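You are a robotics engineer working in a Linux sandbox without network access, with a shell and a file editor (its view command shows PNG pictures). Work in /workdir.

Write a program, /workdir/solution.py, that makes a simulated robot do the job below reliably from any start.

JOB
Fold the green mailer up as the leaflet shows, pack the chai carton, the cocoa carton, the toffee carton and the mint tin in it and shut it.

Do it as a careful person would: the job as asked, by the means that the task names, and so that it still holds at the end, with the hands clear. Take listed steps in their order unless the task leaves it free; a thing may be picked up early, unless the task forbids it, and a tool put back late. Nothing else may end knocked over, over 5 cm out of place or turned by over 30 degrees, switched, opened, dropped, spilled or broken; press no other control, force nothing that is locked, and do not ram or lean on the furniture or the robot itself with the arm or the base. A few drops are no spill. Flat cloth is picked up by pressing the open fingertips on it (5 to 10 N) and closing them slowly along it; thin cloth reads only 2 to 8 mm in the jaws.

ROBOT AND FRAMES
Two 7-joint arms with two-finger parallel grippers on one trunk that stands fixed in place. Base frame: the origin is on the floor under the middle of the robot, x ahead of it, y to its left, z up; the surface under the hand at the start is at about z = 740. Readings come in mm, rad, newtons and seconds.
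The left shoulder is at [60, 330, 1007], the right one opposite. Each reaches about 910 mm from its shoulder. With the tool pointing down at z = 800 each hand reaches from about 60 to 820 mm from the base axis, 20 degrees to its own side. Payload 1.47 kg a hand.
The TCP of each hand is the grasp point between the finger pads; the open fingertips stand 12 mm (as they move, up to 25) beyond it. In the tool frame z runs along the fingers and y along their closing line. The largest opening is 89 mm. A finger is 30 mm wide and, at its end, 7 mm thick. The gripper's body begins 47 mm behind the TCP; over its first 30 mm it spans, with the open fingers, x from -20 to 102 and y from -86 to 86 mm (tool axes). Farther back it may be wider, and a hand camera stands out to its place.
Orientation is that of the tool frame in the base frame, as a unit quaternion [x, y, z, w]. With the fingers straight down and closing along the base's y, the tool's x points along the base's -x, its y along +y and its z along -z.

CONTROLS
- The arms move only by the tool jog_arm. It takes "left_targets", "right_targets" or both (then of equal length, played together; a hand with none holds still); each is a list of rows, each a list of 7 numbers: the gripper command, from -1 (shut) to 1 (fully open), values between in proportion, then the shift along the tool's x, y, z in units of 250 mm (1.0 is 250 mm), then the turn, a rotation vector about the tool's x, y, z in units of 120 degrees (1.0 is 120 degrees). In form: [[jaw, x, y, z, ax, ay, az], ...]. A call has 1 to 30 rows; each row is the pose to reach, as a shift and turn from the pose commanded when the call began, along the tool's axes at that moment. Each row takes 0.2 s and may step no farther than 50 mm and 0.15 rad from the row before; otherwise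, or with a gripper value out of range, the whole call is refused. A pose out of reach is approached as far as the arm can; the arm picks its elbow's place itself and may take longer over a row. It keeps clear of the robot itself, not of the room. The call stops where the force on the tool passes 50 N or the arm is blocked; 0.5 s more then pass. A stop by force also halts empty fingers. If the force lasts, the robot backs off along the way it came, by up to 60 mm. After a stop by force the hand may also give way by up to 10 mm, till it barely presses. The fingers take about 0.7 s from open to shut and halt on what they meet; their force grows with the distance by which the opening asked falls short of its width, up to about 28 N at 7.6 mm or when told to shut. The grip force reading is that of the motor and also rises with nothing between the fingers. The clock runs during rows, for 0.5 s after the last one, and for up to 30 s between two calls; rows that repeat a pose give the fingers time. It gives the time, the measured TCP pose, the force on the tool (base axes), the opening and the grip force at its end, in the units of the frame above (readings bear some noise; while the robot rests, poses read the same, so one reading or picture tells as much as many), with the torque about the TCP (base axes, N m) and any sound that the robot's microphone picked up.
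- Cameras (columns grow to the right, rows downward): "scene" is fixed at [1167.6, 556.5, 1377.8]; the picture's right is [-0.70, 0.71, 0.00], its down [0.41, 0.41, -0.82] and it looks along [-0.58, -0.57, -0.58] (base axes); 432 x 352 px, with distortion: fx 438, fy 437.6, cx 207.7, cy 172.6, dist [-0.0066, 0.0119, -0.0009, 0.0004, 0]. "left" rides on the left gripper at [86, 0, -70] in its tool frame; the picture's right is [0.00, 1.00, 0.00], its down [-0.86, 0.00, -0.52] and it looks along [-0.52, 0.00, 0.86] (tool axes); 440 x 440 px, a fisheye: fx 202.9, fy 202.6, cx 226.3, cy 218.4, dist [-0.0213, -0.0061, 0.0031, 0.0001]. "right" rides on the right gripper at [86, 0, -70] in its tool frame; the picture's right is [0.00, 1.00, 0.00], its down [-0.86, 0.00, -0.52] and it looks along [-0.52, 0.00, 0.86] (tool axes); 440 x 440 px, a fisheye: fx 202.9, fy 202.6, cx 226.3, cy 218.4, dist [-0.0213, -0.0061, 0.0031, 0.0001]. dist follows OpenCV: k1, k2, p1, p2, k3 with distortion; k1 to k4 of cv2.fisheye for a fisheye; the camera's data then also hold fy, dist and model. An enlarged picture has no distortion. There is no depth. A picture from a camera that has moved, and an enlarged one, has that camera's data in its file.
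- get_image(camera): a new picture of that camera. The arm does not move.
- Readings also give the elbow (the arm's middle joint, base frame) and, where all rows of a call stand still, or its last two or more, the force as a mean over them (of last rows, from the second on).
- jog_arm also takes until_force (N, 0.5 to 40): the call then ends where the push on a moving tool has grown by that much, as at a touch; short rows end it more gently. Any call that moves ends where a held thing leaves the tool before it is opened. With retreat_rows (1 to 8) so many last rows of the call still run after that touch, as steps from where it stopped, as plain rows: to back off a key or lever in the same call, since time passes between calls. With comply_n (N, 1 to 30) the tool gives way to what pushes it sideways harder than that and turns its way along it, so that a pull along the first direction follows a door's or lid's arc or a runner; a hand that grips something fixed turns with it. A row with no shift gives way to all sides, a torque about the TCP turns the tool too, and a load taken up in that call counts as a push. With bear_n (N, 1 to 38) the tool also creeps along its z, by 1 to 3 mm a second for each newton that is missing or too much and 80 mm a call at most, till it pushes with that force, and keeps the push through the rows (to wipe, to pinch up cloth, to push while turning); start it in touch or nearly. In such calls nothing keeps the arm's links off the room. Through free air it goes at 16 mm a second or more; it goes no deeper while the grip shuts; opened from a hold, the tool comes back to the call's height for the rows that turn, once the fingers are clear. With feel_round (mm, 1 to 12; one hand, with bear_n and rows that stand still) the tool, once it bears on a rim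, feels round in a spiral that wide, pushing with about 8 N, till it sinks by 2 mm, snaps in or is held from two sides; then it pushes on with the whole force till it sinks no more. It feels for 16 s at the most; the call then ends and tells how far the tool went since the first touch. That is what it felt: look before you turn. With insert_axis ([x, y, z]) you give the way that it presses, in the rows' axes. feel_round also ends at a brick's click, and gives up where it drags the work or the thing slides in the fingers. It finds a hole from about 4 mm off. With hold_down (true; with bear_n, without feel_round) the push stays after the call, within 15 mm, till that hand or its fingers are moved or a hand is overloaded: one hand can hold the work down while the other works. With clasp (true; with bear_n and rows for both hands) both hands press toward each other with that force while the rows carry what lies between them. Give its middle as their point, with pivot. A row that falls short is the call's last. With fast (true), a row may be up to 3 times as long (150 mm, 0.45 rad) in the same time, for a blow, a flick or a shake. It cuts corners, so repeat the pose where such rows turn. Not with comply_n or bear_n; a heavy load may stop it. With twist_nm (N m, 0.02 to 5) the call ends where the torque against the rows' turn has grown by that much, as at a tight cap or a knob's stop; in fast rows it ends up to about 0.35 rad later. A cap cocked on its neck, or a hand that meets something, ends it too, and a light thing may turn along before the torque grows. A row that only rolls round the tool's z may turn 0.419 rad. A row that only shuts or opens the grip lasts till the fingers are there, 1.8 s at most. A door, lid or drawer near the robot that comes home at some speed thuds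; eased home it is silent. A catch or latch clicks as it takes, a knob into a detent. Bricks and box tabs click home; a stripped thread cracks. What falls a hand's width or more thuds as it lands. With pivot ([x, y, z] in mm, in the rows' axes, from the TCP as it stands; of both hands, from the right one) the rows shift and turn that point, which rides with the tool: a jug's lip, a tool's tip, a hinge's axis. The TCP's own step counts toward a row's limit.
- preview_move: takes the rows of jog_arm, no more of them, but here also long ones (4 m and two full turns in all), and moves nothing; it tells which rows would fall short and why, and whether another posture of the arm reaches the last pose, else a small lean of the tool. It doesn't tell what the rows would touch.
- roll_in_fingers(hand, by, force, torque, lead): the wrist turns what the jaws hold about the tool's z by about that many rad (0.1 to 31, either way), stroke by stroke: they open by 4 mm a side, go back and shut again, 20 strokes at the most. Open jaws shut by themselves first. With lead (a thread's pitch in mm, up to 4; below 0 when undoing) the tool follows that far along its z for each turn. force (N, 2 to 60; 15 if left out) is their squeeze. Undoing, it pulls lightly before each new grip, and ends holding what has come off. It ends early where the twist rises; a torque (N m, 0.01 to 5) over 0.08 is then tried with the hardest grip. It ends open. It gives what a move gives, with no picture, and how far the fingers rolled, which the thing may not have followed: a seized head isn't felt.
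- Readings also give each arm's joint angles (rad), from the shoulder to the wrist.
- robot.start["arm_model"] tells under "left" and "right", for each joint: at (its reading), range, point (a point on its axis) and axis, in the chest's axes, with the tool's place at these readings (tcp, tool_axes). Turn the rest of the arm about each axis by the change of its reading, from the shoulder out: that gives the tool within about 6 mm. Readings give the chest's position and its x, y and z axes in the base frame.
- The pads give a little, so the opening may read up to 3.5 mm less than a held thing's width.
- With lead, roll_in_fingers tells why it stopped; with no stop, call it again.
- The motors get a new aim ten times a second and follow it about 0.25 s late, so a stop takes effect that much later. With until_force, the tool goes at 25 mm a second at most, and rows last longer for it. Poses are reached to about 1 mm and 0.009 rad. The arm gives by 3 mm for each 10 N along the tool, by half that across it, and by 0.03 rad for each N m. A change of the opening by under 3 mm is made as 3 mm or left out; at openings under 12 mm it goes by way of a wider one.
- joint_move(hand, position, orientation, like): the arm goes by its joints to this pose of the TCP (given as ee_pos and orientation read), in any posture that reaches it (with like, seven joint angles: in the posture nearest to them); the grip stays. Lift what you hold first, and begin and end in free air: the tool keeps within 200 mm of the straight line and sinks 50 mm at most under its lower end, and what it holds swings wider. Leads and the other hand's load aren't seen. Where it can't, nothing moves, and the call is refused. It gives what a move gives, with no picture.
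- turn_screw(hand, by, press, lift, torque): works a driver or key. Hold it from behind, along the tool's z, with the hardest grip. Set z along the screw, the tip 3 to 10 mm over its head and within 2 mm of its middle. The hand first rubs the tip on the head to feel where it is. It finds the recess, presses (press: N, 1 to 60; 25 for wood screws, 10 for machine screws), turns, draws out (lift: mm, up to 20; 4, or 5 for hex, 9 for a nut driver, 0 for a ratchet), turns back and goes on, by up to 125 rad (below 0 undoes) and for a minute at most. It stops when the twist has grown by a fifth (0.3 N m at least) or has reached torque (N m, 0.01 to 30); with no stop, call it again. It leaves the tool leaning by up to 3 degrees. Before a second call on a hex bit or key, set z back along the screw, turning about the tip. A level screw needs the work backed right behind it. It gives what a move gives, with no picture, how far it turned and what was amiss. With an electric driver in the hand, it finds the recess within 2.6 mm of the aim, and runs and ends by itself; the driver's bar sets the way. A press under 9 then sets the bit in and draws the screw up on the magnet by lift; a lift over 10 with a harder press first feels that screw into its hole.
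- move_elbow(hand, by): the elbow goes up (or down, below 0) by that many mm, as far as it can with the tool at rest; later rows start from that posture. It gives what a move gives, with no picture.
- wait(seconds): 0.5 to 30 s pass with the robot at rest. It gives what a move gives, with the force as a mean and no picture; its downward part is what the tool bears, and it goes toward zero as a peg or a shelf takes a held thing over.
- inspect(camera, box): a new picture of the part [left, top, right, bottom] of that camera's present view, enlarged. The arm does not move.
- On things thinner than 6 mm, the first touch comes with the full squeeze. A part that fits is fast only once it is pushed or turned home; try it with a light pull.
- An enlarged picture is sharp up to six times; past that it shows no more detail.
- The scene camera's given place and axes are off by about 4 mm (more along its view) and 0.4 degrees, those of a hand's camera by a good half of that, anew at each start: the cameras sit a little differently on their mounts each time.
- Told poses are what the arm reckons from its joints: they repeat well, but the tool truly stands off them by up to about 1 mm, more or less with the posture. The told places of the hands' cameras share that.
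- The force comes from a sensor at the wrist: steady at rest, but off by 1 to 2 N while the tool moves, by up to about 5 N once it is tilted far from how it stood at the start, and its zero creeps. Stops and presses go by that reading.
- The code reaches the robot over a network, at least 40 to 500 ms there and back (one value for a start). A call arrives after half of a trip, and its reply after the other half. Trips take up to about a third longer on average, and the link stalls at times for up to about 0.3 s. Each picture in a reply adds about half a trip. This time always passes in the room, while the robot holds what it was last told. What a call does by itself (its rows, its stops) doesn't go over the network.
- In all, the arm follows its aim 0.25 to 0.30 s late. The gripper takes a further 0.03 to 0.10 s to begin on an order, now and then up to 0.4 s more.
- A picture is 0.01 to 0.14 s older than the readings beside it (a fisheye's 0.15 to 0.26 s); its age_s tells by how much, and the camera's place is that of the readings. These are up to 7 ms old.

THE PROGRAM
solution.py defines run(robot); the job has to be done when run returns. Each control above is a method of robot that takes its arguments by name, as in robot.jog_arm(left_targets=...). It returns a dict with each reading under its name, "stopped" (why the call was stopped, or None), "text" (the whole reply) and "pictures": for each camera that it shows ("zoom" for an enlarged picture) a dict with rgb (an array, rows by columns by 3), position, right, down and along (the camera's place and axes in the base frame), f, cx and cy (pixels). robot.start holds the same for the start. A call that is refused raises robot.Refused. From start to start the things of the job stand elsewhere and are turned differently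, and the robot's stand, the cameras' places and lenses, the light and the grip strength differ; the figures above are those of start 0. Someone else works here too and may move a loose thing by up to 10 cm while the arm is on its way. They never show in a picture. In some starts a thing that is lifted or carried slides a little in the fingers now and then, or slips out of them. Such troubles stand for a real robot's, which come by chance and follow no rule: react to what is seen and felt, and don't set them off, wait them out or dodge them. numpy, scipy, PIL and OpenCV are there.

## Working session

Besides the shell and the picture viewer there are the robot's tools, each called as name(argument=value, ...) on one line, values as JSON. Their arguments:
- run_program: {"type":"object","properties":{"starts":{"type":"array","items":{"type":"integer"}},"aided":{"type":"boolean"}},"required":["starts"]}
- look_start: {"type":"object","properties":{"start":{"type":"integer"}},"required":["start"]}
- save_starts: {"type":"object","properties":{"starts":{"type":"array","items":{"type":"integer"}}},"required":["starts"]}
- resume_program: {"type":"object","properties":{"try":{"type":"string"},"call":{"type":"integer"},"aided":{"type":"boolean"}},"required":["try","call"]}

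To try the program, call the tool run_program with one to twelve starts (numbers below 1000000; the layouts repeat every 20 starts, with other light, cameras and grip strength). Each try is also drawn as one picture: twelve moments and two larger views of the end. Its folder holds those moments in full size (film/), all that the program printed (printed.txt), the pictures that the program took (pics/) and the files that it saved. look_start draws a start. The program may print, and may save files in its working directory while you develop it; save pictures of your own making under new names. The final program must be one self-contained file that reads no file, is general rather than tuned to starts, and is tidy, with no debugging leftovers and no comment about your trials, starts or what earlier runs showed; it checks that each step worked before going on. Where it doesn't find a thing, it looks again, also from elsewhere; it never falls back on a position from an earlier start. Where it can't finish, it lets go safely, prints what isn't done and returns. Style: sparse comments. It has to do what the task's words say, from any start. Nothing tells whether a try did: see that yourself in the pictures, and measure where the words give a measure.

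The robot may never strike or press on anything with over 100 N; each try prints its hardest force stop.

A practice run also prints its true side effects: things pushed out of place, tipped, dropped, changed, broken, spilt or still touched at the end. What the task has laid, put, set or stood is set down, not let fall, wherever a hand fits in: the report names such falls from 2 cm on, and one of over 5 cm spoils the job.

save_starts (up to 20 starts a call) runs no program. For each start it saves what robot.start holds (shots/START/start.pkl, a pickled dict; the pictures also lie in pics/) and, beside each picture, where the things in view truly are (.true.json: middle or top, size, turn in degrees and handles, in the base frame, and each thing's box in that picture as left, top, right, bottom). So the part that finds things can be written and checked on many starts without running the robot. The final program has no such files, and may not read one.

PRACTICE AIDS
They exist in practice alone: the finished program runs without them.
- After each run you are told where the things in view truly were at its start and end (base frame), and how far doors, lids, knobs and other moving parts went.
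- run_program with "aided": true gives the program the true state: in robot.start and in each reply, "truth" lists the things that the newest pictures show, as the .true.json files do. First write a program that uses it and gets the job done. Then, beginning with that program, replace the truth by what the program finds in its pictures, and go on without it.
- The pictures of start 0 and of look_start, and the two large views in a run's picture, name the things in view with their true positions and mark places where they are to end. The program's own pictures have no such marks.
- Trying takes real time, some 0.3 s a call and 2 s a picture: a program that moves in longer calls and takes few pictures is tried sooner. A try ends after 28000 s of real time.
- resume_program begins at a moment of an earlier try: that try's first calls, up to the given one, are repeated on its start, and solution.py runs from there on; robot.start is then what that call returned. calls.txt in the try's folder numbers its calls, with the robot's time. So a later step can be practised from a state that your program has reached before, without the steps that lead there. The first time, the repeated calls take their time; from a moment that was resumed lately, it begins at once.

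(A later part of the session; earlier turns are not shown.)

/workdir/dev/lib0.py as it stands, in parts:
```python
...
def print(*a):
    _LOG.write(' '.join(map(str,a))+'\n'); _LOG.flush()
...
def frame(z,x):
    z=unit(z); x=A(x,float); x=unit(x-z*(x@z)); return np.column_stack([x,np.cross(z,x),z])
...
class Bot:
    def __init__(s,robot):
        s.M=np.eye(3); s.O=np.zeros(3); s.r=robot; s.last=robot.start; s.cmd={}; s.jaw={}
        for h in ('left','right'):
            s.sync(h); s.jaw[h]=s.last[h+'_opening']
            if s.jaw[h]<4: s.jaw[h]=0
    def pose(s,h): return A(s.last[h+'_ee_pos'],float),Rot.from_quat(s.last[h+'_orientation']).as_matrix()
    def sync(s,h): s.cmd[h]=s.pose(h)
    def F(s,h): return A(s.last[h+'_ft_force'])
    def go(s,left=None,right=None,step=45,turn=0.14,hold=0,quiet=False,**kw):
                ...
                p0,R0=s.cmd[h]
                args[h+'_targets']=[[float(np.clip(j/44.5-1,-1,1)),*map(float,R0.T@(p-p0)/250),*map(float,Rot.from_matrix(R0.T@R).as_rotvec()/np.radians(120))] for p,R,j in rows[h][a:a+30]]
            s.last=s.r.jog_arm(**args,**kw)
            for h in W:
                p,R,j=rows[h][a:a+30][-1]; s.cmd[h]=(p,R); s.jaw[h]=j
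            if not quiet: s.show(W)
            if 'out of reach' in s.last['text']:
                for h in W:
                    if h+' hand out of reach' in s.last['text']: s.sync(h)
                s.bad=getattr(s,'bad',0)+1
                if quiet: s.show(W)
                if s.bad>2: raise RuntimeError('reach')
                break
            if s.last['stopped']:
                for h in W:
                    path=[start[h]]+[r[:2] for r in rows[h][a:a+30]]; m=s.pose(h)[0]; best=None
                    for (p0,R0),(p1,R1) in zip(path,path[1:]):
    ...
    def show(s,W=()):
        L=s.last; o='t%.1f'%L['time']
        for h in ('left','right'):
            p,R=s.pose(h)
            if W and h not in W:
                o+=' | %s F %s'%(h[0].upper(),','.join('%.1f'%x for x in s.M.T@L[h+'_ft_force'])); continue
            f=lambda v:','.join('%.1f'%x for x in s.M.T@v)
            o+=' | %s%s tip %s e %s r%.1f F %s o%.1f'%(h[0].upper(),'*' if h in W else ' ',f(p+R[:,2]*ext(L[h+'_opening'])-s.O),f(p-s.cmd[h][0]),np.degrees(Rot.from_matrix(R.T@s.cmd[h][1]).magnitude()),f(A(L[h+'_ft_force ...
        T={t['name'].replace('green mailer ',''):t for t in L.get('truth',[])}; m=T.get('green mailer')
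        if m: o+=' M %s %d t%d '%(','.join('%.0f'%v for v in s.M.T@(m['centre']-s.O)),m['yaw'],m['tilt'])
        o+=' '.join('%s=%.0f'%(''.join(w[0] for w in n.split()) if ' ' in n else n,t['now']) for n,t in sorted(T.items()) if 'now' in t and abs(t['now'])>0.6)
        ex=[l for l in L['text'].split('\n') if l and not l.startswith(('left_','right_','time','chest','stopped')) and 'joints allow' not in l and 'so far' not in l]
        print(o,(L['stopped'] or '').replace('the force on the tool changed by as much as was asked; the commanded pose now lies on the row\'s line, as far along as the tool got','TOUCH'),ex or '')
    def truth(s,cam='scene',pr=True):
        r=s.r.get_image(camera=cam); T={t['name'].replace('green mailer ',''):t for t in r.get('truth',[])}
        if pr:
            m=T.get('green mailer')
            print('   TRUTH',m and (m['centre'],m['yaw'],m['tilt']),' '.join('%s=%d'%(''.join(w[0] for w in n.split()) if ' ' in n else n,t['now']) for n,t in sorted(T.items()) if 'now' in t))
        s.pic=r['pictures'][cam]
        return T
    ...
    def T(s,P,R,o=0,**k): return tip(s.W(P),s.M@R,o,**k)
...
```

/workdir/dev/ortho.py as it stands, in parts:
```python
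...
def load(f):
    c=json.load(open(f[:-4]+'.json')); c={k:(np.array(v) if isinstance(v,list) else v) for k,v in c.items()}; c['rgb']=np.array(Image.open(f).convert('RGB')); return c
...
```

View /workdir/pics/m.png

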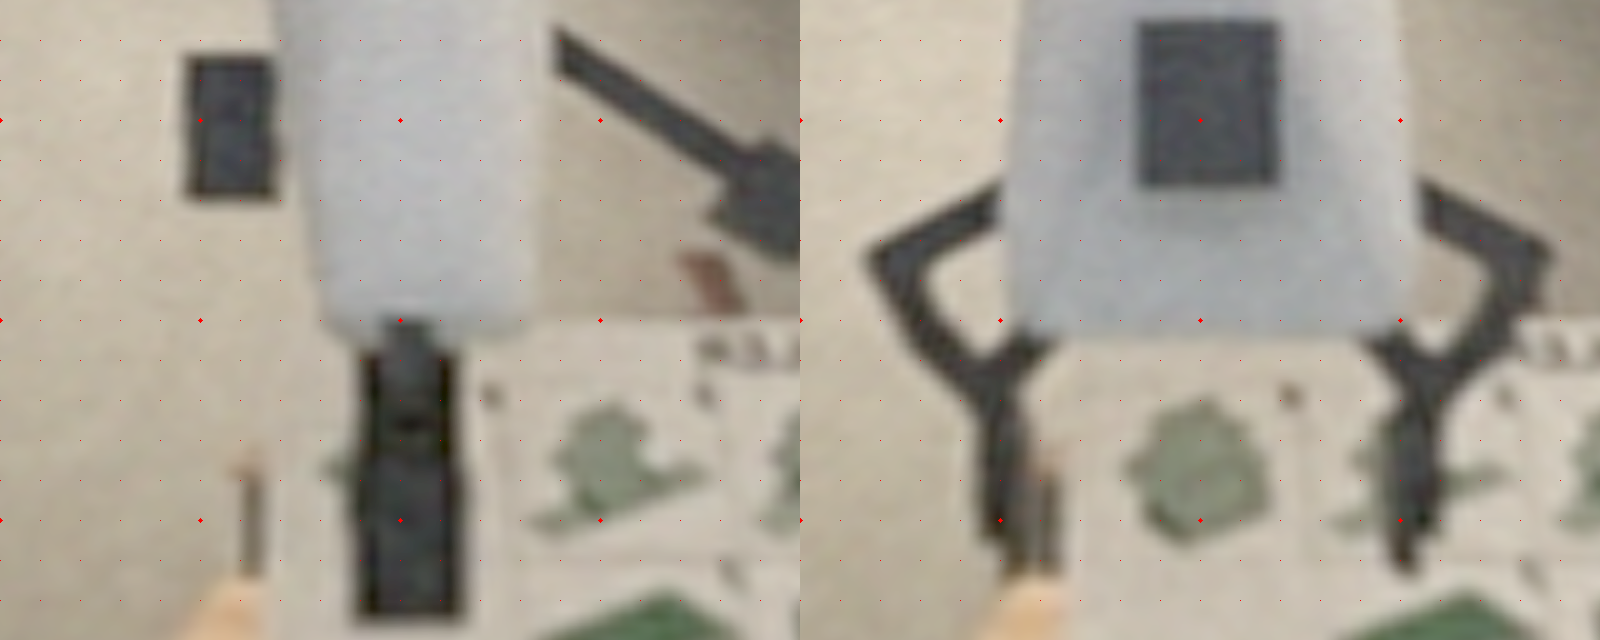

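```bash
cd /workdir && cat > dev/sim.py <<'E'
"""My own rough model of the cell (from measurements), with the robot's API. Sim(c,yaw,edge,near); .snap(); .sheet(); .report()"""
import numpy as np, mujoco as mj, pickle, cv2, copy
from scipy.spatial.transform import Rotation as Rot
from PIL import Image
A=np.array
def ext(o): return np.sqrt(55**2-(35.465-(89-o)/2)**2)-29.95
S=lambda v:' '.join('%.5f'%(x/1000) for x in np.ravel(v))
def rect(x0,x1,y0,y1): return [(x0,y0),(x1,y0),(x1,y1),(x0,y1)]
EAR=[(85.3,108),(107.8,106.7),(132.8,92.3),(132.8,59.3),(128.5,55),(85.3,55)]
WING=[(77.3,112.5),(86,114.3),(104.5,125.7),(116,138.3),(126.2,154.3),(126.2,186),(77.3,203)]
def panels():
    P={'base':(None,rect(-88,88,-51.4,51.4),None,None,0)}
    P['front wall']=('base',rect(-85,85,-110,-51.9),(0,-51.6),(-1,0,0),172)
    P['back wall']=('base',rect(-85,85,51.9,109.3),(0,51.6),(1,0,0),172)
    P['lid']=('back wall',rect(-77,77,109.9,208.9),(0,109.6),(1,0,0),156)
    P['tuck flap']=('lid',[(s*x,y) for s in(1,-1) for x,y in((72.7,209.5),(72.7,240),(68,254),(51,262))],(0,209.2),(1,0,0),145)
    for n,s in(('right',1),('left',-1)):
        m=lambda p,e=1:[(s*x,e*y) for x,y in p]; ax=(0,-s,0)
        P[n+' front ear']=('front wall',m(EAR,-1),(s*85,0),ax,53)
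        P[n+' back ear']=('back wall',m(EAR),(s*85,0),ax,53)
        P[n+' lid wing']=('lid',m(WING),(s*77,0),ax,90)
        P[n+' outer wall']=('base',m(rect(88.5,146.1,-53,53)),(s*88.2,0),ax,106)
        P[n+' wall top']=(n+' outer wall',m(rect(146.7,152.8,-49,49)),(s*146.4,0),ax,98)
        P[n+' inner wall']=(n+' wall top',m(rect(153.4,209.4,-46,46)),(s*153.1,0),ax,92)
    return P
def build(edge,near,mu,items):
    P=panels(); meshes=[]
    def mesh(n,v): meshes.append('<mesh name="%s" vertex="%s"/>'%(n,S(v))); return 'type="mesh" mesh="%s" name="%s"'%(n,n)
    def body(n):
        par,poly,piv,ax,L=P[n]
        j='<freejoint name="m"/>' if par is None else '<joint name="%s" pos="%s" axis="%d %d %d" stiffness="%f" frictionloss="%f" damping="%f" armature="2e-5" solreffriction="0.004 1" solimpfriction=".99 .999 .001"/>'%(n,S((*piv,0)),*ax,.18*L/172,.016*L/172,.004*L/172)
        return '<body name="%s">%s<geom %s density="170" rgba=".2 .55 .3 1" friction="%f"/>%s</body>'%(n,j,mesh(n,[(x,y,z) for x,y in poly for z in(-1.5,1.5)]),mu[0],''.join(body(k) for k in P if P[k][0]==n))
    def box(n,x0,x1,y0,y1,z0,z1): return 'type="box" name="%s" pos="%s" size="%s"'%(n,S([(x0+x1)/2,(y0+y1)/2,(z0+z1)/2]),S([abs(x1-x0)/2,abs(y1-y0)/2,abs(z1-z0)/2]))
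    W=body('base'); act='';eq=''
    for h,col in(('L','.9 .75 .75 1'),('R','.75 .75 .95 1')):
        ct='contype="%d" conaffinity="%d" mass=".05"'%((2,5) if h=='L' else (4,3))
        g=lambda t,c=col,f=.5:'<geom %s %s rgba="%s" friction="%f"/>'%(t,ct,c,f)
        b=g(mesh(h+'body',[(x,s*y,z) for s in(1,-1) for x,y,z in((-20,51,-47),(32,51,-47),(-35,45,-150),(37,45,-150))]))+g(box(h+'conn',-55,-25,-17,17,-120,-80))+g(box(h+'cam',76,108,-12,12,-96,-62))
        b+=g('type="capsule" name="%sbrk" size=".005" fromto="%s"'%(h,S([38,0,-118,85,0,-85])))+g('type="cylinder" name="%sflange" size=".041" fromto="%s"'%(h,S([0,0,-150,0,0,-285])))
        for s,k in((1,'p'),(-1,'n')):
            b+='<body name="%sf%s" gravcomp="1"><joint name="%sy%s" type="slide" axis="0 %d 0" damping="120" armature="1"/><joint name="%sz%s" type="slide" axis="0 0 1" armature="1"/>'%(h,k,h,k,s,h,k)
            b+=g(box(h+'pad'+k,-15,15,0,s*6.8,-42,0),'.15 .15 .15 1',mu[1])+g(mesh(h+'rib'+k,[(x,s*y,z) for x in(-8,8) for y,z in((6,-8.5),(14,-8.5),(41,-76),(36,-84),(3,-50))]),'.35 .35 .35 1',mu[1])+'</body>'
            q=np.linspace(0,44.5,20); c=np.polyfit(q/1000,ext(2*q)/1000,4)[::-1]
            eq+='<joint joint1="%sz%s" joint2="%sy%s" polycoef="%s" solref=".004 1"/>'%(h,k,h,k,' '.join(map(str,c)))
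        eq+='<joint joint1="%syp" joint2="%syn" solref=".004 1"/>'%(h,h)
        W+='<body name="%s" gravcomp="1"><joint type="free" name="%s"/><inertial pos="0 0 0" mass="2" diaginertia=".01 .01 .01"/><site name="%s"/>%s</body><body mocap="true" name="%sm"><site name="%sm"/></body>'%(h,h,h,b,h,h)
        for i,(r,l) in enumerate(((42,38),(45,172),(55,148))): W+='<body mocap="true" name="%sa%d"><geom name="%sarm%d" type="capsule" size="%s" rgba="%s" %s/></body>'%(h,i,h,i,S([r,l]),col,ct)
        for i in range(6): act+='<position site="%s" refsite="%sm" gear="%s" kp="%f"/>'%(h,h,' '.join('1' if j==i else '0' for j in range(6)),[6700,6700,3300,33,33,33][i])
        for k in 'pn': act+='<position joint="%sy%s" kp="7400" forcerange="-28 28"/>'%(h,k)
    for n,(c,yaw,sz) in items.items(): W+='<body name="%s" pos="%s" euler="0 0 %f"><freejoint/><geom name="%s" type="box" size="%s" mass=".025" rgba=".8 .5 .2 1" friction=".4"/></body>'%(n,S([*c,740+sz[2]/2]),yaw,n,S(A(sz)/2))
    x='<mujoco><option timestep=".001" cone="elliptic" impratio="10" integrator="implicitfast"/><default><geom solref=".004 1" solimp=".98 .995 .001" conaffinity="7"/></default><asset>%s</asset><worldbody><geom %s rgba=".8 .78 .65 1" friction="%f"/><geom name="leaflet" type="box" size=".21 .002 .162" pos="%s" euler="35 0 0" rgba=".9 .9 .9 1"/>%s</worldbody><equality>%s</equality><actuator>%s</actuator></mujoco>'%(''.join(meshes),box('table',near,1300,-600,edge,715,740),mu[0],S([540,edge-460-93,873]),W,eq,act)
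    return mj.MjModel.from_xml_string(x),P
class Arm:
    def __init__(s,m):
        s.q0=A(m['at']); s.q=s.q0.copy(); s.rng=A(m['range']); s.pt=A(m['point'])+[0,0,1007]; s.ax=A(m['axis']); s.tcp=A(m['tcp'])+[0,0,1007]; s.R=Rot.from_matrix(A(m['tool_axes']).T).as_matrix()
    def fk(s,q):
        R=np.eye(3); t=np.zeros(3); pts=[];axs=[]; Q=Rot.from_rotvec(s.ax*(q-s.q0)[:,None]).as_matrix()
        for i in range(7):
            pts.append(R@s.pt[i]+t); axs.append(R@s.ax[i]); t=t+R@(s.pt[i]-Q[i]@s.pt[i]); R=R@Q[i]
        return R@s.tcp+t,R@s.R,A(pts),A(axs)
    def track(s,p,R):
        for it in range(12):
            P,Q,pts,axs=s.fk(s.q); e=np.r_[(p-P)/300,Rot.from_matrix(R@Q.T).as_rotvec()]
            if it>1 and abs(e).max()<1e-3: break
            J=np.vstack([np.cross(axs,P-pts).T/300,axs.T]); u=(s.q-s.rng.mean(1))/np.ptp(s.rng,axis=1)*2
            Ji=J.T@np.linalg.inv(J@J.T+1e-4*np.eye(6)); g=-.15*u**7-.01*A([0,0,1,0,.3,0,0])*s.q
            s.q=np.clip(s.q+np.clip(Ji@e,-.2,.2)+(g-Ji@(J@g))*(it<2),s.rng[:,0],s.rng[:,1])
        s.pts=pts; return abs(e).max()
class Sim:
    class Refused(Exception): pass
    def __init__(s,c=(460,150),yaw=90,edge=210,near=310,mu=(.35,.9),angles={},items={},hands=None):
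        s.m,s.P=build(edge,near,mu,items); m=s.m; s.d=d=mj.MjData(m); s.items=items; s.edge=edge
        st=pickle.load(open('/workdir/shots/0/start.pkl','rb')); s.arm={h:Arm(st['arm_model'][h]) for h in('left','right')}
        d.joint('m').qpos[:]=[c[0]/1e3,c[1]/1e3,.7415,*Rot.from_euler('z',yaw,degrees=True).as_quat(scalar_first=True)]
        s.H=[n for n in s.P if n!='base']; s.qa=A([m.joint(n).qposadr[0] for n in s.H]); s.latch=set()
        for n in s.H:
            for k,v in angles.items():
                if n.endswith(k): v=np.radians(np.broadcast_to(v,2)); d.joint(n).qpos[0]=v[0]; m.qpos_spring[m.joint(n).qposadr[0]]=v[1]
        s.cmd={};s.jaw={}; s.frames=[]; s.con={}; s.view=None; s.every=0; s.sounds=[]
        for h in s.arm:
            s.cmd[h]=(s.arm[h].tcp.copy(),s.arm[h].R.copy()); s.jaw[h]=89; K=h[0].upper(); a=m.joint(K).dofadr[0]; m.dof_damping[a:a+6]=[250]*3+[1.5]*3
            d.joint(K).qpos[:]=[*s.cmd[h][0]/1e3,*Rot.from_matrix(s.cmd[h][1]).as_quat(scalar_first=True)]
            for k in'pn': d.joint(K+'y'+k).qpos[0]=.0445; d.joint(K+'z'+k).qpos[0]=.012
            s.aim(h,*s.cmd[h],89); s.links(h,*s.cmd[h])
        s.gn=[m.geom(i).name for i in range(m.ngeom)]
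        for i in range(15): s.tick()
        s.start=s.reply(); s.start['arm_model']=st['arm_model']
    def aim(s,h,p,R,j):
        i=s.m.body(h[0].upper()+'m').mocapid[0]; s.d.mocap_pos[i]=p/1e3; mj.mju_mat2Quat(s.d.mocap_quat[i],R.ravel()); a=6 if h=='left' else 14
        s.d.ctrl[a:a+2]=j/2e3 if j>0 or not s.between(h) else -.004
    def between(s,h):
        K=h[0].upper(); return s.d.joint(K+'yp').qpos[0]>.0005
    def links(s,h,p,R):
        e=s.arm[h].track(p,R); P=s.arm[h].pts
        for i,(a,b) in enumerate(((p-R[:,2]*247,P[5]),(P[5],P[3]),(P[3],P[0]))):
            k=s.m.body(h[0].upper()+'a%d'%i).mocapid[0]; s.d.mocap_pos[k]=(a+b)/2e3; mj.mju_quatZ2Vec(s.d.mocap_quat[k],(b-a)/np.linalg.norm(b-a))
        return e
    def tick(s):
        mj.mj_step(s.m,s.d,20); q=s.d.qpos[s.qa]; r=s.m.qpos_spring[s.qa]
        r=np.maximum(r,.49*q-.07); r+=np.maximum(.565*q-r,0)*.02/5; s.m.qpos_spring[s.qa]=r
        for n in('left','right'):
            if n not in s.latch:
                a=[np.degrees(s.d.joint(n+k).qpos[0]) for k in(' outer wall',' wall top',' inner wall')]
                if abs(a[0]-90)<8 and sum(a)>267:
                    s.latch.add(n); s.sounds.append('click')
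                    for k in(' outer wall',' wall top',' inner wall'): j=s.m.joint(n+k); j.stiffness[0]=3; s.m.dof_damping[j.dofadr[0]]=.02; s.m.qpos_spring[j.qposadr[0]]=np.pi/2
    def forces(s):
        F={'L':np.zeros(3),'R':np.zeros(3)}; f=np.zeros(6); pair={}
        for i in range(s.d.ncon):
            c=s.d.contact[i]; a,b=s.gn[c.geom1],s.gn[c.geom2]; mj.mj_contactForce(s.m,s.d,i,f); w=c.frame.reshape(3,3).T@f[:3]
            if a[0] in F: F[a[0]]-=w
            if b[0] in F: F[b[0]]+=w
            k='|'.join(sorted((a,b))); pair[k]=pair.get(k,0)+max(f[0],1e3*('arm' in k))
        for k,v in pair.items(): s.con[k]=max(s.con.get(k,0),v)
        return F
    def report(s,all=False):
        o=' '.join('%s:%.0f'%(k.replace(' ','_'),v) for k,v in sorted(s.con.items()) if v>.2 and (k[0] in'LR' or all and 'table' not in k)); s.con={}; return o
    def reply(s,stopped=None,text=''):
        r={'time':s.d.time,'stopped':stopped,'text':text+' '.join(s.sounds),'pictures':{}}; F=s.forces(); s.sounds=[]
        for h in s.arm:
            K=h[0].upper(); q=s.d.joint(K).qpos
            r.update({h+'_ee_pos':q[:3]*1e3,h+'_orientation':np.roll(q[3:],-1),h+'_ft_force':F[K],h+'_moment':np.zeros(3),h+'_opening':max(0,2e3*s.d.joint(K+'yp').qpos[0]),h+'_joint angles':s.arm[h].q.copy()})
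        def thing(n,b):
            R=b.xmat.reshape(3,3); return {'name':n,'centre':b.xpos*1e3,'yaw':np.degrees(np.arctan2(R[1,0],R[0,0])),'tilt':np.degrees(np.arccos(min(1,R[2,2])))}
        r['truth']=[thing('green mailer',s.d.body('base'))]+[thing(n,s.d.body(n)) for n in s.items]+[{'name':'green mailer '+n,'now':np.degrees(s.d.joint(n).qpos[0])} for n in s.H]
        return r
    def row(s,T,n=10):
        rv={h:Rot.from_matrix(s.cmd[h][1].T@T[h][1]).as_rotvec() for h in T}; txt=''
        for h in T:
            if s.links(h,*T[h][:2])>.02: txt='%s hand REACH %s '%(h,s.arm[h].q.round(1))
        u=np.arange(1,n+1)/n; Rs={h:Rot.from_rotvec(rv[h]*u[:,None]).as_matrix() for h in T}
        for i in range(n):
            for h in T:
                s.jaw[h]+=np.clip(T[h][2]-s.jaw[h],-2.6,2.6); s.aim(h,s.cmd[h][0]*(1-u[i])+T[h][0]*u[i],s.cmd[h][1]@Rs[h][i],s.jaw[h])
            s.tick()
        for h in T: s.cmd[h]=T[h][:2]
        s.nrow=getattr(s,'nrow',0)+1
        if s.every and s.nrow%s.every==0: s.snap()
        return s.forces(),txt
    def jog_arm(s,left_targets=None,right_targets=None,**kw):
        assert not kw
        W={h:A(w) for h,w in(('left',left_targets),('right',right_targets)) if w}; c0=dict(s.cmd); txt=''; stop=None
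        for i in range(len(next(iter(W.values())))):
            F,t=s.row({h:(c0[h][0]+c0[h][1]@w[i,1:4]*250,c0[h][1]@Rot.from_rotvec(w[i,4:]*np.radians(120)).as_matrix(),(w[i,0]+1)*44.5) for h,w in W.items()}); txt=txt or t
            if max(map(np.linalg.norm,F.values()))>50: stop='force'; break
        s.row({h:(*s.cmd[h],(w[i,0]+1)*44.5) for h,w in W.items()},20)
        return s.reply(stop,txt)
    def wait(s,seconds):
        for i in range(25): s.tick()
        q=s.d.qpos[s.qa]; s.m.qpos_spring[s.qa]+=np.maximum(.565*q-s.m.qpos_spring[s.qa],0)*(1-np.exp(-seconds/5)); s.d.time+=seconds-.5
        return s.reply()
    def get_image(s,camera): return s.reply()
    def snap(s,label='',views=None):
        m,d=s.m,s.d; b=d.body('base'); c=b.xpos*1e3; yaw=np.degrees(np.arctan2(b.xmat[3],b.xmat[0]))
        for v in views or s.view or [(-60,25,380,(0,0,70))]:
            az,el,size,off=v; Z=Rot.from_euler('z',yaw,degrees=True); R=Rot.from_euler('ZY',[yaw+az,-el],degrees=True).as_matrix(); w,h=320,256; k=w/size
            zb=np.full((h,w),-1e9); im=np.full((h,w,3),255,np.uint8); X,Y=np.meshgrid(np.arange(w),np.arange(h)); C=c+Z.apply(off)
            for g in range(m.ngeom):
                V,Fs,N=s.hull(g); G=d.geom_xmat[g].reshape(3,3); V=(V@G.T*1e3+d.geom_xpos[g]*1e3-C)@R; N=N@G.T@R; U=np.c_[w/2+k*V[:,1],h/2-k*V[:,2]]
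                for f,n in zip(Fs,N):
                    if n[0]<.02: continue
                    mk=np.zeros((h,w),np.uint8); cv2.fillConvexPoly(mk,np.round(U[f]*16).astype(np.int32),1,shift=4); yy,xx=np.nonzero(mk)
                    z=np.minimum(V[f[0],0]-(n[1]*(xx-U[f[0],0])-n[2]*(yy-U[f[0],1]))/k/n[0],V[f,0].max()); ok=z>zb[yy,xx]
                    zb[yy[ok],xx[ok]]=z[ok]; im[yy[ok],xx[ok]]=255*m.geom_rgba[g,:3]*(.6+.4*(n@[.5,.45,.74]))
            cv2.putText(im,'%s %.1f'%(label,d.time),(2,12),0,.4,(255,0,0)); im[-1]=0; im[:,-1]=0; s.frames.append(im)
    def hull(s,g,cache={}):
        from scipy.spatial import ConvexHull
        m=s.m; key=(s.gn[g],tuple(m.geom_size[g]))
        if key not in cache:
            t=m.geom_type[g]; z=m.geom_size[g]; a=np.arange(10)*np.pi/5
            if t==7: i=m.geom_dataid[g]; V=m.mesh_vert[m.mesh_vertadr[i]:][:m.mesh_vertnum[i]].astype(float)
            elif t==6: V=A([(x,y,w) for x in(-1,1) for y in(-1,1) for w in(-1,1)])*z
            else: V=A([(z[0]*np.cos(b),z[0]*np.sin(b),w*z[1]) for b in a for w in(-1,1)]+[(0,0,w*(z[1]+z[0])) for w in(-1,1) if t==3])
            H=ConvexHull(V); cache[key]=(V,H.simplices,H.equations[:,:3])
        return cache[key]
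    def sheet(s,cols=4,f='/workdir/pics/s.png'):
        F=s.frames+[s.frames[0]*0]*(-len(s.frames)%cols); Image.fromarray(np.vstack([np.hstack(F[i:i+cols]) for i in range(0,len(F),cols)])).save(f)
E
cat > /tmp/t.py <<'E'
import sys,time; sys.path.insert(0,'/workdir/dev')
from sim import *
t=time.time(); s=Sim(); print(time.time()-t)
r=s.jog_arm(left_targets=[[-1,0,0,i*.1,0,0,0] for i in range(1,13)]); print(time.time()-t,r['left_ee_pos'],r['left_opening'],r['truth'][0]); s.snap(); s.snap(views=[(-60,25,1200,(0,0,70))]); s.sheet(2); print(time.time()-t)
E
python3 /tmp/t.py
```

```text
0.06601119041442871
0.3847634792327881 [419.66986977 195.02996857 781.31756815] 2.4354366805235085e-05 {'name': 'green mailer', 'centre': array([459.99900195, 150.00091966, 741.55160416]), 'yaw': np.float64(90.0000622687909), 'tilt': np.float64(0.0430035130611685)}
0.736278772354126
```

View /workdir/pics/s.png

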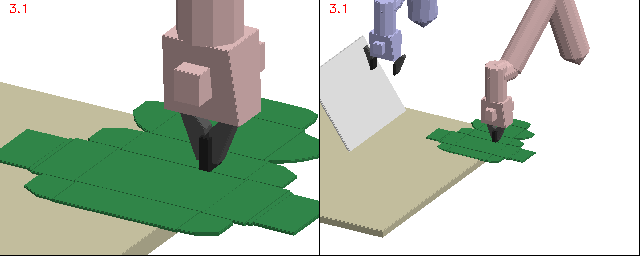

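```bash
cd /workdir && mkdir -p src && cat > src/a_core.py <<'E'
"""Folds the green mailer, packs the four goods in it and shuts it."""
import cv2
import numpy as np
from scipy.optimize import least_squares
from scipy.spatial.transform import Rotation as Rot, Slerp

TABLE = 740.0
HANDS = ('left', 'right')
X, Y, Z = np.eye(3)


class Failed(Exception):
    pass


def vec(*v):
    return np.array(v, float)


def unit(v):
    return np.asarray(v, float) / np.linalg.norm(v)


def turn(axis, degrees):
    return Rot.from_rotvec(unit(axis) * np.radians(degrees)).as_matrix()


def cs(degrees):
    return np.cos(np.radians(degrees)), np.sin(np.radians(degrees))


def wrap(degrees, period=360):
    return (degrees + period / 2) % period - period / 2


def span(a, b, step=8):
    """Values after a up to b."""
    return np.linspace(a, b, max(1, int(np.ceil(abs(b - a) / step))) + 1)[1:]


def tool(wrist, camera):
    """Tool axes from the directions in which the wrist and the camera lie."""
    z = -unit(wrist)
    x = unit(camera - z * np.dot(camera, z))
    return np.column_stack([x, np.cross(z, x), z])


def blend(at, keys):
    """The orientation at a value between {value: orientation} keys."""
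    knots = sorted(keys)
    return Slerp(knots, Rot.from_matrix([keys[k] for k in knots]))(np.clip(at, knots[0], knots[-1])).as_matrix()


def finger_length(opening):
    """How far the fingertips stand beyond the TCP."""
    return np.sqrt(55 ** 2 - (opening / 2 - 9.035) ** 2) - 29.95


def against(point, normal, axes):
    """Where the middle of the shut fingertips is when their nearest corner touches a point of a face."""
    corner = -np.clip(4 * (normal @ axes[:, :2]), -1, 1) * [15, 6.8]
    offset = axes[:, :2] @ corner
    depth = np.abs(normal @ axes[:, :2]) @ [15, 6.8]
    return point - offset + normal * (offset @ normal + depth)


class Frame:
    """A place on the table. For the mailer: the middle of its base, y toward the lid."""

    def __init__(self, x, y, yaw):
        self.origin, self.yaw, self.axes = vec(x, y, TABLE), yaw, turn(Z, yaw)

    def world(self, points):
        return self.origin + np.asarray(points, float) @ self.axes.T

    def local(self, points):
        return (np.asarray(points, float) - self.origin) @ self.axes

    def tip(self, point, axes, opening=0):
        """The hand's pose that puts the middle of its fingertips at a point of this frame."""
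        axes = self.axes @ axes
        return self.world(point) - axes[:, 2] * finger_length(opening), axes, opening


class Arms:
    """Moves the hands through absolute poses (TCP, axes, opening)."""

    def __init__(self, robot):
        self.robot, self.last = robot, robot.start
        self.aim = {h: (*self.pose(h), self.opening(h) if self.opening(h) > 4 else 0) for h in HANDS}
        self.heard = ''

    def pose(self, hand):
        return vec(*self.last[hand + '_ee_pos']), Rot.from_quat(self.last[hand + '_orientation']).as_matrix()

    def opening(self, hand):
        return self.last[hand + '_opening']

    def force(self, hand):
        return vec(*self.last[hand + '_ft_force'])

    def note(self, reply):
        self.last = reply
        self.heard += reply['text']

    def wait(self, seconds):
        self.note(self.robot.wait(seconds=seconds))

    def rows(self, hand, poses):
        p0, r0, _ = self.aim[hand]
        return [[float(v) for v in (np.clip(o / 44.5 - 1, -1, 1), *(p - p0) @ r0 / 250,
                                    *Rot.from_matrix(r0.T @ r).as_rotvec() / np.radians(120))] for p, r, o in poses]

    def split(self, paths, step, swing):
        now, out = dict(self.aim), {h: [] for h in paths}
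        for i in range(max(map(len, paths.values()))):
            goal = {h: path[min(i, len(path) - 1)] for h, path in paths.items()}
            spin = {h: Rot.from_matrix(now[h][1].T @ goal[h][1]).as_rotvec() for h in paths}
            count = int(max(max(np.linalg.norm(goal[h][0] - now[h][0]) / step, np.linalg.norm(spin[h]) / swing,
                                abs(goal[h][2] - now[h][2]) / 20) for h in paths)) + 1
            for h in paths:
                (p0, r0, o0), (p1, _, o1) = now[h], goal[h]
                out[h] += [(p0 + u * (p1 - p0), r0 @ Rot.from_rotvec(u * spin[h]).as_matrix(), o0 + u * (o1 - o0))
                           for u in np.arange(1, count + 1) / count]
            now = goal
        return out

    def go(self, paths, step=45, swing=0.14, settle=0):
        poses = {h: p + p[-1:] * settle for h, p in self.split(paths, step, swing).items()}
        for first in range(0, max(map(len, poses.values())), 30):
            part = {h: p[first:first + 30] for h, p in poses.items()}
            self.note(self.robot.jog_arm(**{h + '_targets': self.rows(h, p) for h, p in part.items()}))
            self.aim.update({h: p[-1] for h, p in part.items()})
            short = [h for h in part if h + ' hand out of reach' in self.last['text']]
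            if self.last['stopped'] or short:
                for h in HANDS if self.last['stopped'] else short:
                    self.aim[h] = (*self.pose(h), self.aim[h][2])
                raise Failed(self.last['stopped'] or 'a pose was out of reach')

    def shifted(self, hand, by, opening=None):
        p, r, o = self.aim[hand]
        return p + by, r, o if opening is None else opening

    def press(self, hand, newtons):
        """From just over a surface, go down till the hand bears on it with this force."""
        zero = self.force(hand)[2]
        for _ in range(7):
            missing = newtons - (self.force(hand)[2] - zero)
            if missing < 0.25 * newtons:
                return
            self.go({hand: [self.shifted(hand, -Z * np.clip(missing / 3.6, 1, 5))]}, step=2.5)
        raise Failed('nothing was felt under the fingers')
E
cat > src/d_fold.py <<'E'


# The mailer is worked with its lid toward the robot: side +1 (its +x) is the left hand's.
HAND = {1: 'left', -1: 'right'}
UPRIGHT = tool(Z, -Y)


class Job:
    def __init__(self, robot):
        self.arms = Arms(robot)
        self.eyes = Eyes(self.arms)
        self.box = None

    def move(self, side, *tips, **how):
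        self.arms.go({HAND[side]: [self.box.tip(*t) for t in tips]}, **how)

    def pin(self, side, point, axes, opening, newtons):
        self.move(side, (point + 90 * Z, axes, opening), (point + 3 * Z, axes, opening))
        self.arms.press(HAND[side], newtons)

    def rise(self, side, by=90):
        self.arms.go({HAND[side]: [self.arms.shifted(HAND[side], by * Z)]})

    @staticmethod
    def behind_wall(end, angle, gap=0, out=0):
        """The left fingertips on the outside of the back (end +1) or front (-1) wall at this fold angle."""
        c, s = cs(angle)
        axes = blend(angle, {0: tool(vec(.95, 0, -.3), -Z),
                             45: tool(vec(.9, .4 * end, -.15), vec(0, .5 * end, -.85)),
                             90: tool(vec(.62, .64 * end, .45), vec(.6, 0, -.8)),
                             130: tool(vec(.1, .35 * end, .93), X)})
        normal = vec(0, end * s, -c)
        point = vec(np.interp(angle, [85, 125], [76, 32]) + out, end * (51.6 + 48 * c), 1.5 + 48 * s)
        return against(point + (1.5 + gap) * normal, normal, axes), axes

    def raise_walls(self):
        at = self.behind_wall
        self.pin(-1, vec(-12, -6, 3), UPRIGHT, 70, 16)
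        for end in (-1, 1):
            beside = at(end, 0, 14, 90)
            self.move(1, (beside[0] + 170 * Z, tool(vec(1, 0, .6), -Z)), (beside[0] + 90 * Z, beside[1]), beside, at(end, 0, 14))
            self.move(1, *[at(end, a) for a in [0, *span(0, 84), *span(84, 30, 12)]], at(end, 30, 6))
            if end < 0:
                self.move(1, at(end, 30, 6, 90), (beside[0] + 170 * Z, tool(vec(1, 0, .6), -Z)))
        self.rise(-1)
        self.pin(-1, vec(-185, 0, 4), tool(vec(-.15, 0, 1), -X), 66, 24)
        for end in (1, -1):
            if end < 0:
                self.move(1, (vec(170, -100, 150), tool(vec(1, 0, .6), -Z)), at(end, 30, 6, 90), at(end, 30, 6))
            self.move(1, *[at(end, a) for a in span(30, 130)])
            zero = self.arms.force('left')
            for angle in span(130, 150, 2.5):
                self.move(1, at(end, angle), step=1.5)
                if np.linalg.norm(self.arms.force('left') - zero) > 9:
                    break
            self.arms.wait(10)
            self.move(1, *[at(end, a) for a in span(angle, 76)], at(end, 76, 8), at(end, 76, 14, 90))
            self.move(1, (vec(190, end * 100, 150), tool(vec(1, 0, .6), -Z)))
        self.rise(-1)
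E
cat > dev/dbg.py <<'E'


_LOG=open('log.txt','w') if not globals().get('LOCAL') else None
_print=print
def print(*a):
    if _LOG: _LOG.write(' '.join(map(str,a))+'\n'); _LOG.flush()
    elif not globals().get('QUIET'): _print(*a)
def _truth(L): return {t['name'].replace('green mailer ',''):t for t in L.get('truth',[])}
def _state(T,B=None):
    m=T.get('green mailer'); o=''
    if m: o+='M %s %.0f t%.0f '%(','.join('%.0f'%v for v in (B.local(m['centre']) if B else m['centre'])),m['yaw'],m['tilt'])
    return o+' '.join('%s=%.0f'%(''.join(w[0] for w in n.split()) if ' ' in n else n,t['now']) for n,t in sorted(T.items()) if 'now' in t and abs(t['now'])>1.5)
def _note(s,reply):
    prev=s.last; s.last=L=reply; s.heard+=reply['text']; B=JOB.box or Frame(0,0,0); o='t%.0f'%L['time']
    for h in HANDS:
        p,R=s.pose(h); f=lambda v:','.join('%.0f'%x for x in v); moved=np.linalg.norm(p-prev[h+'_ee_pos'])>.6 or abs(prev[h+'_opening']-s.opening(h))>1
        F=s.force(h)@B.axes
        if moved or np.abs(F).max()>2: o+=' |%s'%h[0].upper()+(' %s o%.0f'%(f(B.local(p+R[:,2]*finger_length(s.opening(h)))),s.opening(h)) if moved else '')+(' F'+f(F) if np.abs(F).max()>.5 else '')
    ex=[l for l in L['text'].split('\n') if l and not l.startswith(('left_','right_','time','chest','stopped')) and 'joints allow' not in l and 'so far' not in l]
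    print(o,'|',_state(_truth(L),B),L['stopped'] or '',ex or '',s.robot.report(globals().get('ALLCON')) if hasattr(s.robot,'report') else '')
Arms.note=_note
_ji=Job.__init__
def _init(s,robot):
    global JOB; JOB=s; s.box=None; _ji(s,robot)
Job.__init__=_init
def true_box(j,cam='scene'):
    T=_truth(j.arms.robot.get_image(camera=cam)); m=T['green mailer']; print('  TRUE',_state(T,j.box)); j.box=Frame(*m['centre'][:2],m['yaw']); return T
def zoom(j,P=(0,0,50),size=330):
    r=j.arms.robot
    if not hasattr(j,'_sc'): j._sc=r.start['pictures'].get('scene') or r.get_image(camera='scene')['pictures']['scene']
    c=j._sc; d=j.box.world(P)-c['position']; z=d@c['along']; u,v=c['cx']+c['f']*(d@c['right'])/z,c['cy']+c['f']*(d@c['down'])/z; w=c['f']*size/2/z
    u=np.clip(u,w,432-w);v=np.clip(v,w,352-w); r=r.inspect(camera='scene',box=[int(u-w),int(v-w),int(u+w),int(v+w)]); print('  ZOOM',_state(_truth(r),j.box)); return _truth(r)
E
cat > dev/loc.py <<'E'
import sys,glob; sys.path.insert(0,'/workdir/dev')
from sim import Sim
LOCAL=1
class Eyes:
    def __init__(s,a): pass
for f in sorted(glob.glob('/workdir/src/*.py'))+['/workdir/dev/dbg.py']: exec(compile(open(f).read(),f,'exec'))
def setup(**k):
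    global QUIET
    s=Sim(**k); j=Job(s); q=globals().get('QUIET'); QUIET=1; true_box(j)
    j.arms.go({'left':[(vec(450,330,1000),turn(Z,a)@tool(Z,X),0) for a in (-120,-30,60)],'right':[(vec(450,-100,1000),turn(Z,a)@tool(Z,X),0) for a in (120,60,0)]}); QUIET=q
    return s,j
E
cat > /tmp/t.py <<'E'
exec(open('/workdir/dev/loc.py').read())
s,j=setup(c=(460,150),edge=200)
s.every=18; s.view=[(20,25,520,(20,0,70))]
try: j.raise_walls()
finally: s.sheet(5)
E
python3 /tmp/t.py
```

```text
t10 |R -12,-6,6 o70 | M 0,0,2 90 t0    
t10 |R -12,-6,3 o70 F0,-0,5 | M -0,0,2 90 t0    Rpadn|base:2 Rpadp|base:3
t11 |R F0,-0,15 | M -0,0,2 90 t0    Rpadn|base:7 Rpadp|base:8
t16 |L 72,-100,-28 o0 |R F0,-0,14 | M -0,0,2 90 t0    Rpadn|base:7 Rpadp|base:8
t22 |L 71,-105,7 o0 |R F0,0,16 | M -0,0,2 90 t0 fw=41 rfe=2   Lpadn|front_wall:3 Lribn|right_front_ear:4 Rpadn|base:8 Rpadp|base:9
t25 |L 161,-100,142 o0 |R F0,0,15 | M -0,0,2 90 t0 fw=40 rfe=2  ['left hand REACH [-0.5  2.1  0.1 -0.1  1.4  2.3  1. ] '] Rpadn|base:7 Rpadp|base:8
t26 |L 161,60,142 o0 F1,-0,1 |R F1,-0,15 | M -3,6,2 93 t0 fw=16 lfe=39 rfe=-35 row=-12 force ['left hand REACH [-0.2  2.1  0.3 -0.1  1.2  2.5  2. ] '] Larm1|Rribn:4000 Larm1|base:4659 Larm1|front_wall:4716 Larm1|right_front_ear:3000 Larm1|right_inner_wall:3000 Larm1|right_outer_wall:3000 Rpadn|base:7 Rpadp|base:8Traceback (most recent call last):
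  File "/tmp/t.py", line 4, in <module>
    try: j.raise_walls()
         ~~~~~~~~~~~~~^^
  File "/workdir/src/d_fold.py", line 41, in raise_walls
    self.move(1, (beside[0] + 170 * Z, tool(vec(1, 0, .6), -Z)), (beside[0] + 90 * Z, beside[1]), beside, at(end, 0, 14))
    ~~~~~~~~~^^^^^^^^^^^^^^^^^^^^^^^^^^^^^^^^^^^^^^^^^^^^^^^^^^^^^^^^^^^^^^^^^^^^^^^^^^^^^^^^^^^^^^^^^^^^^^^^^^^^^^^^^^^^
  File "/workdir/src/d_fold.py", line 15, in move
    self.arms.go({HAND[side]: [self.box.tip(*t) for t in tips]}, **how)
    ~~~~~~~~~~~~^^^^^^^^^^^^^^^^^^^^^^^^^^^^^^^^^^^^^^^^^^^^^^^^^^^^^^^
  File "/workdir/src/a_core.py", line 138, in go
    raise Failed(self.last['stopped'] or 'a pose was out of reach')
Failed: force
```

View /workdir/pics/s.png

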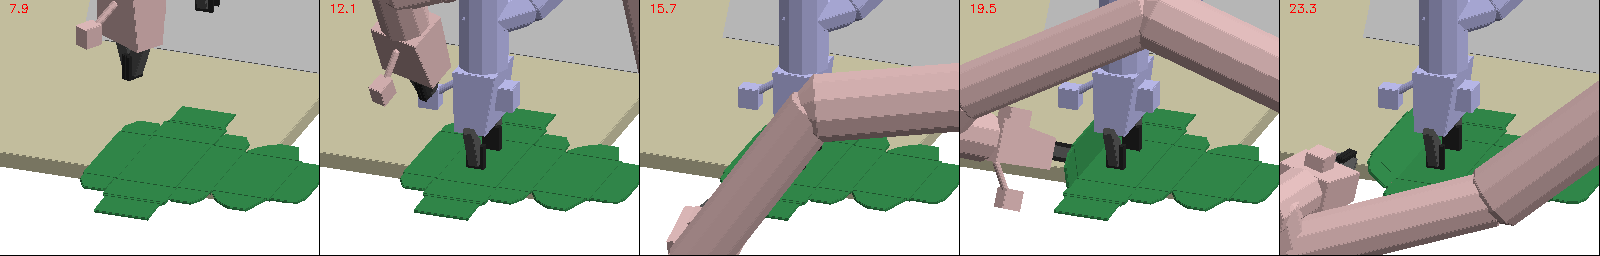

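```bash
cd /workdir && cat > /tmp/t.py <<'E'
exec(open('/workdir/dev/loc.py').read())
QUIET=1
s,j=setup(c=(460,150),edge=200)
o=s.row
def row(T,n=10):
    r=o(T,n)
    if 'left' in T and s.nrow%4==0: print('%.1f'%s.d.time,s.arm['left'].q.round(2),s.arm['left'].pts[3].round(),r[1][:16])
    return r
s.row=row; print=_print; Arms.note=lambda s,r:setattr(s,'last',r)
try: j.raise_walls()
except Failed: pass
E
python3 /tmp/t.py; grep -h "left_joint" runs/011_start13/*.txt | head -3; head -c 1500 runs/011_start13/calls.txt
```

```text
11.7 [ 0.23 -0.14 -0.33  2.16  0.19  1.19  0.98] [  71.  345. 1304.] 
12.5 [ 0.11  0.22 -0.44  1.97  0.73  1.38  0.74] [ 173.  340. 1282.] 
13.3 [-0.13  0.6  -0.35  1.79  1.11  1.67  0.62] [ 261.  376. 1221.] 
14.1 [-0.37  1.02 -0.18  1.55  1.27  1.99  0.49] [ 315.  439. 1116.] 
14.9 [-0.48  1.47 -0.05  1.17  1.31  2.11  0.5 ] [322. 469. 985.] 
15.7 [-0.37  1.47  0.02  1.27  1.35  1.97  0.41] [337. 435. 983.] 
16.7 [-0.35  1.47  0.04  1.15  1.25  2.03  0.35] [339. 431. 985.] 
17.5 [-0.3   1.48  0.04  0.9   1.08  2.12  0.19] [344. 415. 980.] 
18.3 [-0.21  1.24 -0.07  1.13  0.98  2.    0.37] [ 347.  394. 1053.] 
19.1 [-0.09  1.09 -0.17  1.23  0.86  1.92  0.61] [ 342.  364. 1096.] 
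19.9 [-0.13  1.11 -0.13  1.22  0.88  1.93  0.56] [ 343.  373. 1089.] 
20.7 [-0.3   1.37  0.05  1.02  1.01  2.04  0.26] [ 345.  415. 1013.] 
21.5 [-0.37  1.5   0.12  1.    1.11  2.05  0.29] [338. 431. 976.] 
22.5 [-0.45  1.65  0.12  0.72  1.09  2.17  0.4 ] [321. 450. 931.] 
23.3 [-0.41  2.06  0.15 -0.05  1.39  2.26  1.41] [278. 417. 824.] left hand REACH 
24.1 [-0.3   2.06  0.19 -0.05  1.12  2.4   1.92] [292. 374. 826.] left hand REACH 
25.1 [-0.14  2.06  0.45 -0.05  1.21  2.75  2.23] [299. 294. 833.] left hand REACH 
1 3.0 s jog_arm
2 6.0 s jog_arm
3 7.5 s jog_arm
4 7.5 s inspect
5 11.2 s jog_arm
6 11.3 s inspect
7 14.9 s jog_arm
8 15.0 s inspect
9 17.1 s jog_arm
10 17.1 s inspect
11 23.8 s jog_arm
12 25.6 s jog_arm
13 28.2 s jog_arm
14 30.0 s jog_arm
15 31.8 s jog_arm
16 31.9 s get_image
17 33.3 s jog_arm
18 34.2 s jog_arm
19 35.0 s jog_arm
20 35.8 s jog_arm
21 36.6 s jog_arm
22 37.7 s jog_arm
23 38.9 s jog_arm
24 40.7 s jog_arm
25 41.5 s jog_arm
26 44.6 s jog_arm
27 45.8 s jog_arm
28 45.9 s get_image
29 47.1 s jog_arm
30 48.0 s jog_arm
31 48.8 s jog_arm
32 49.6 s jog_arm
33 50.5 s jog_arm
34 51.3 s jog_arm
35 52.1 s jog_arm
36 53.1 s jog_arm
37 54.4 s jog_arm
38 56.2 s jog_arm
39 57.0 s jog_arm
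40 58.1 s jog_arm
41 60.7 s jog_arm
42 62.6 s jog_arm
43 66.3 s jog_arm
44 66.4 s get_image
45 67.8 s jog_arm
46 68.7 s jog_arm
47 69.5 s jog_arm
48 70.3 s jog_arm
49 71.2 s jog_arm
50 72.0 s jog_arm
51 72.8 s jog_arm
52 73.7 s jog_arm
53 74.5 s jog_arm
54 75.5 s jog_arm
55 76.8 s jog_arm
56 78.6 s jog_arm
57 79.4 s jog_arm
58 82.5 s jog_arm
59 83.7 s jog_arm
60 83.7 s get_image
61 85.0 s jog_arm
62 85.8 s jog_arm
63 86.7 s jog_arm
64 87.5 s jog_arm
65 88.3 s jog_arm
66 89.2 s jog_arm
67 90.0 s jog_arm
68 90.8 s jog_arm
69 91.6 s jog_arm
70 92.7 s jog_arm
71 93.9 s jog_arm
72 95.7 s jog_arm
73 96.5 s jog_arm
74 100.5 s jog_arm
75 102.9 s jog_arm
76 104.7 s jog_arm
77 104.8 s get_image
78 106.0 s jog_arm
79 112.0 s jog_arm
80 114.8 s jog_arm
81 118.3 s jog_arm
82 121.1 s jog_arm
83 124.5 s jog_arm
```

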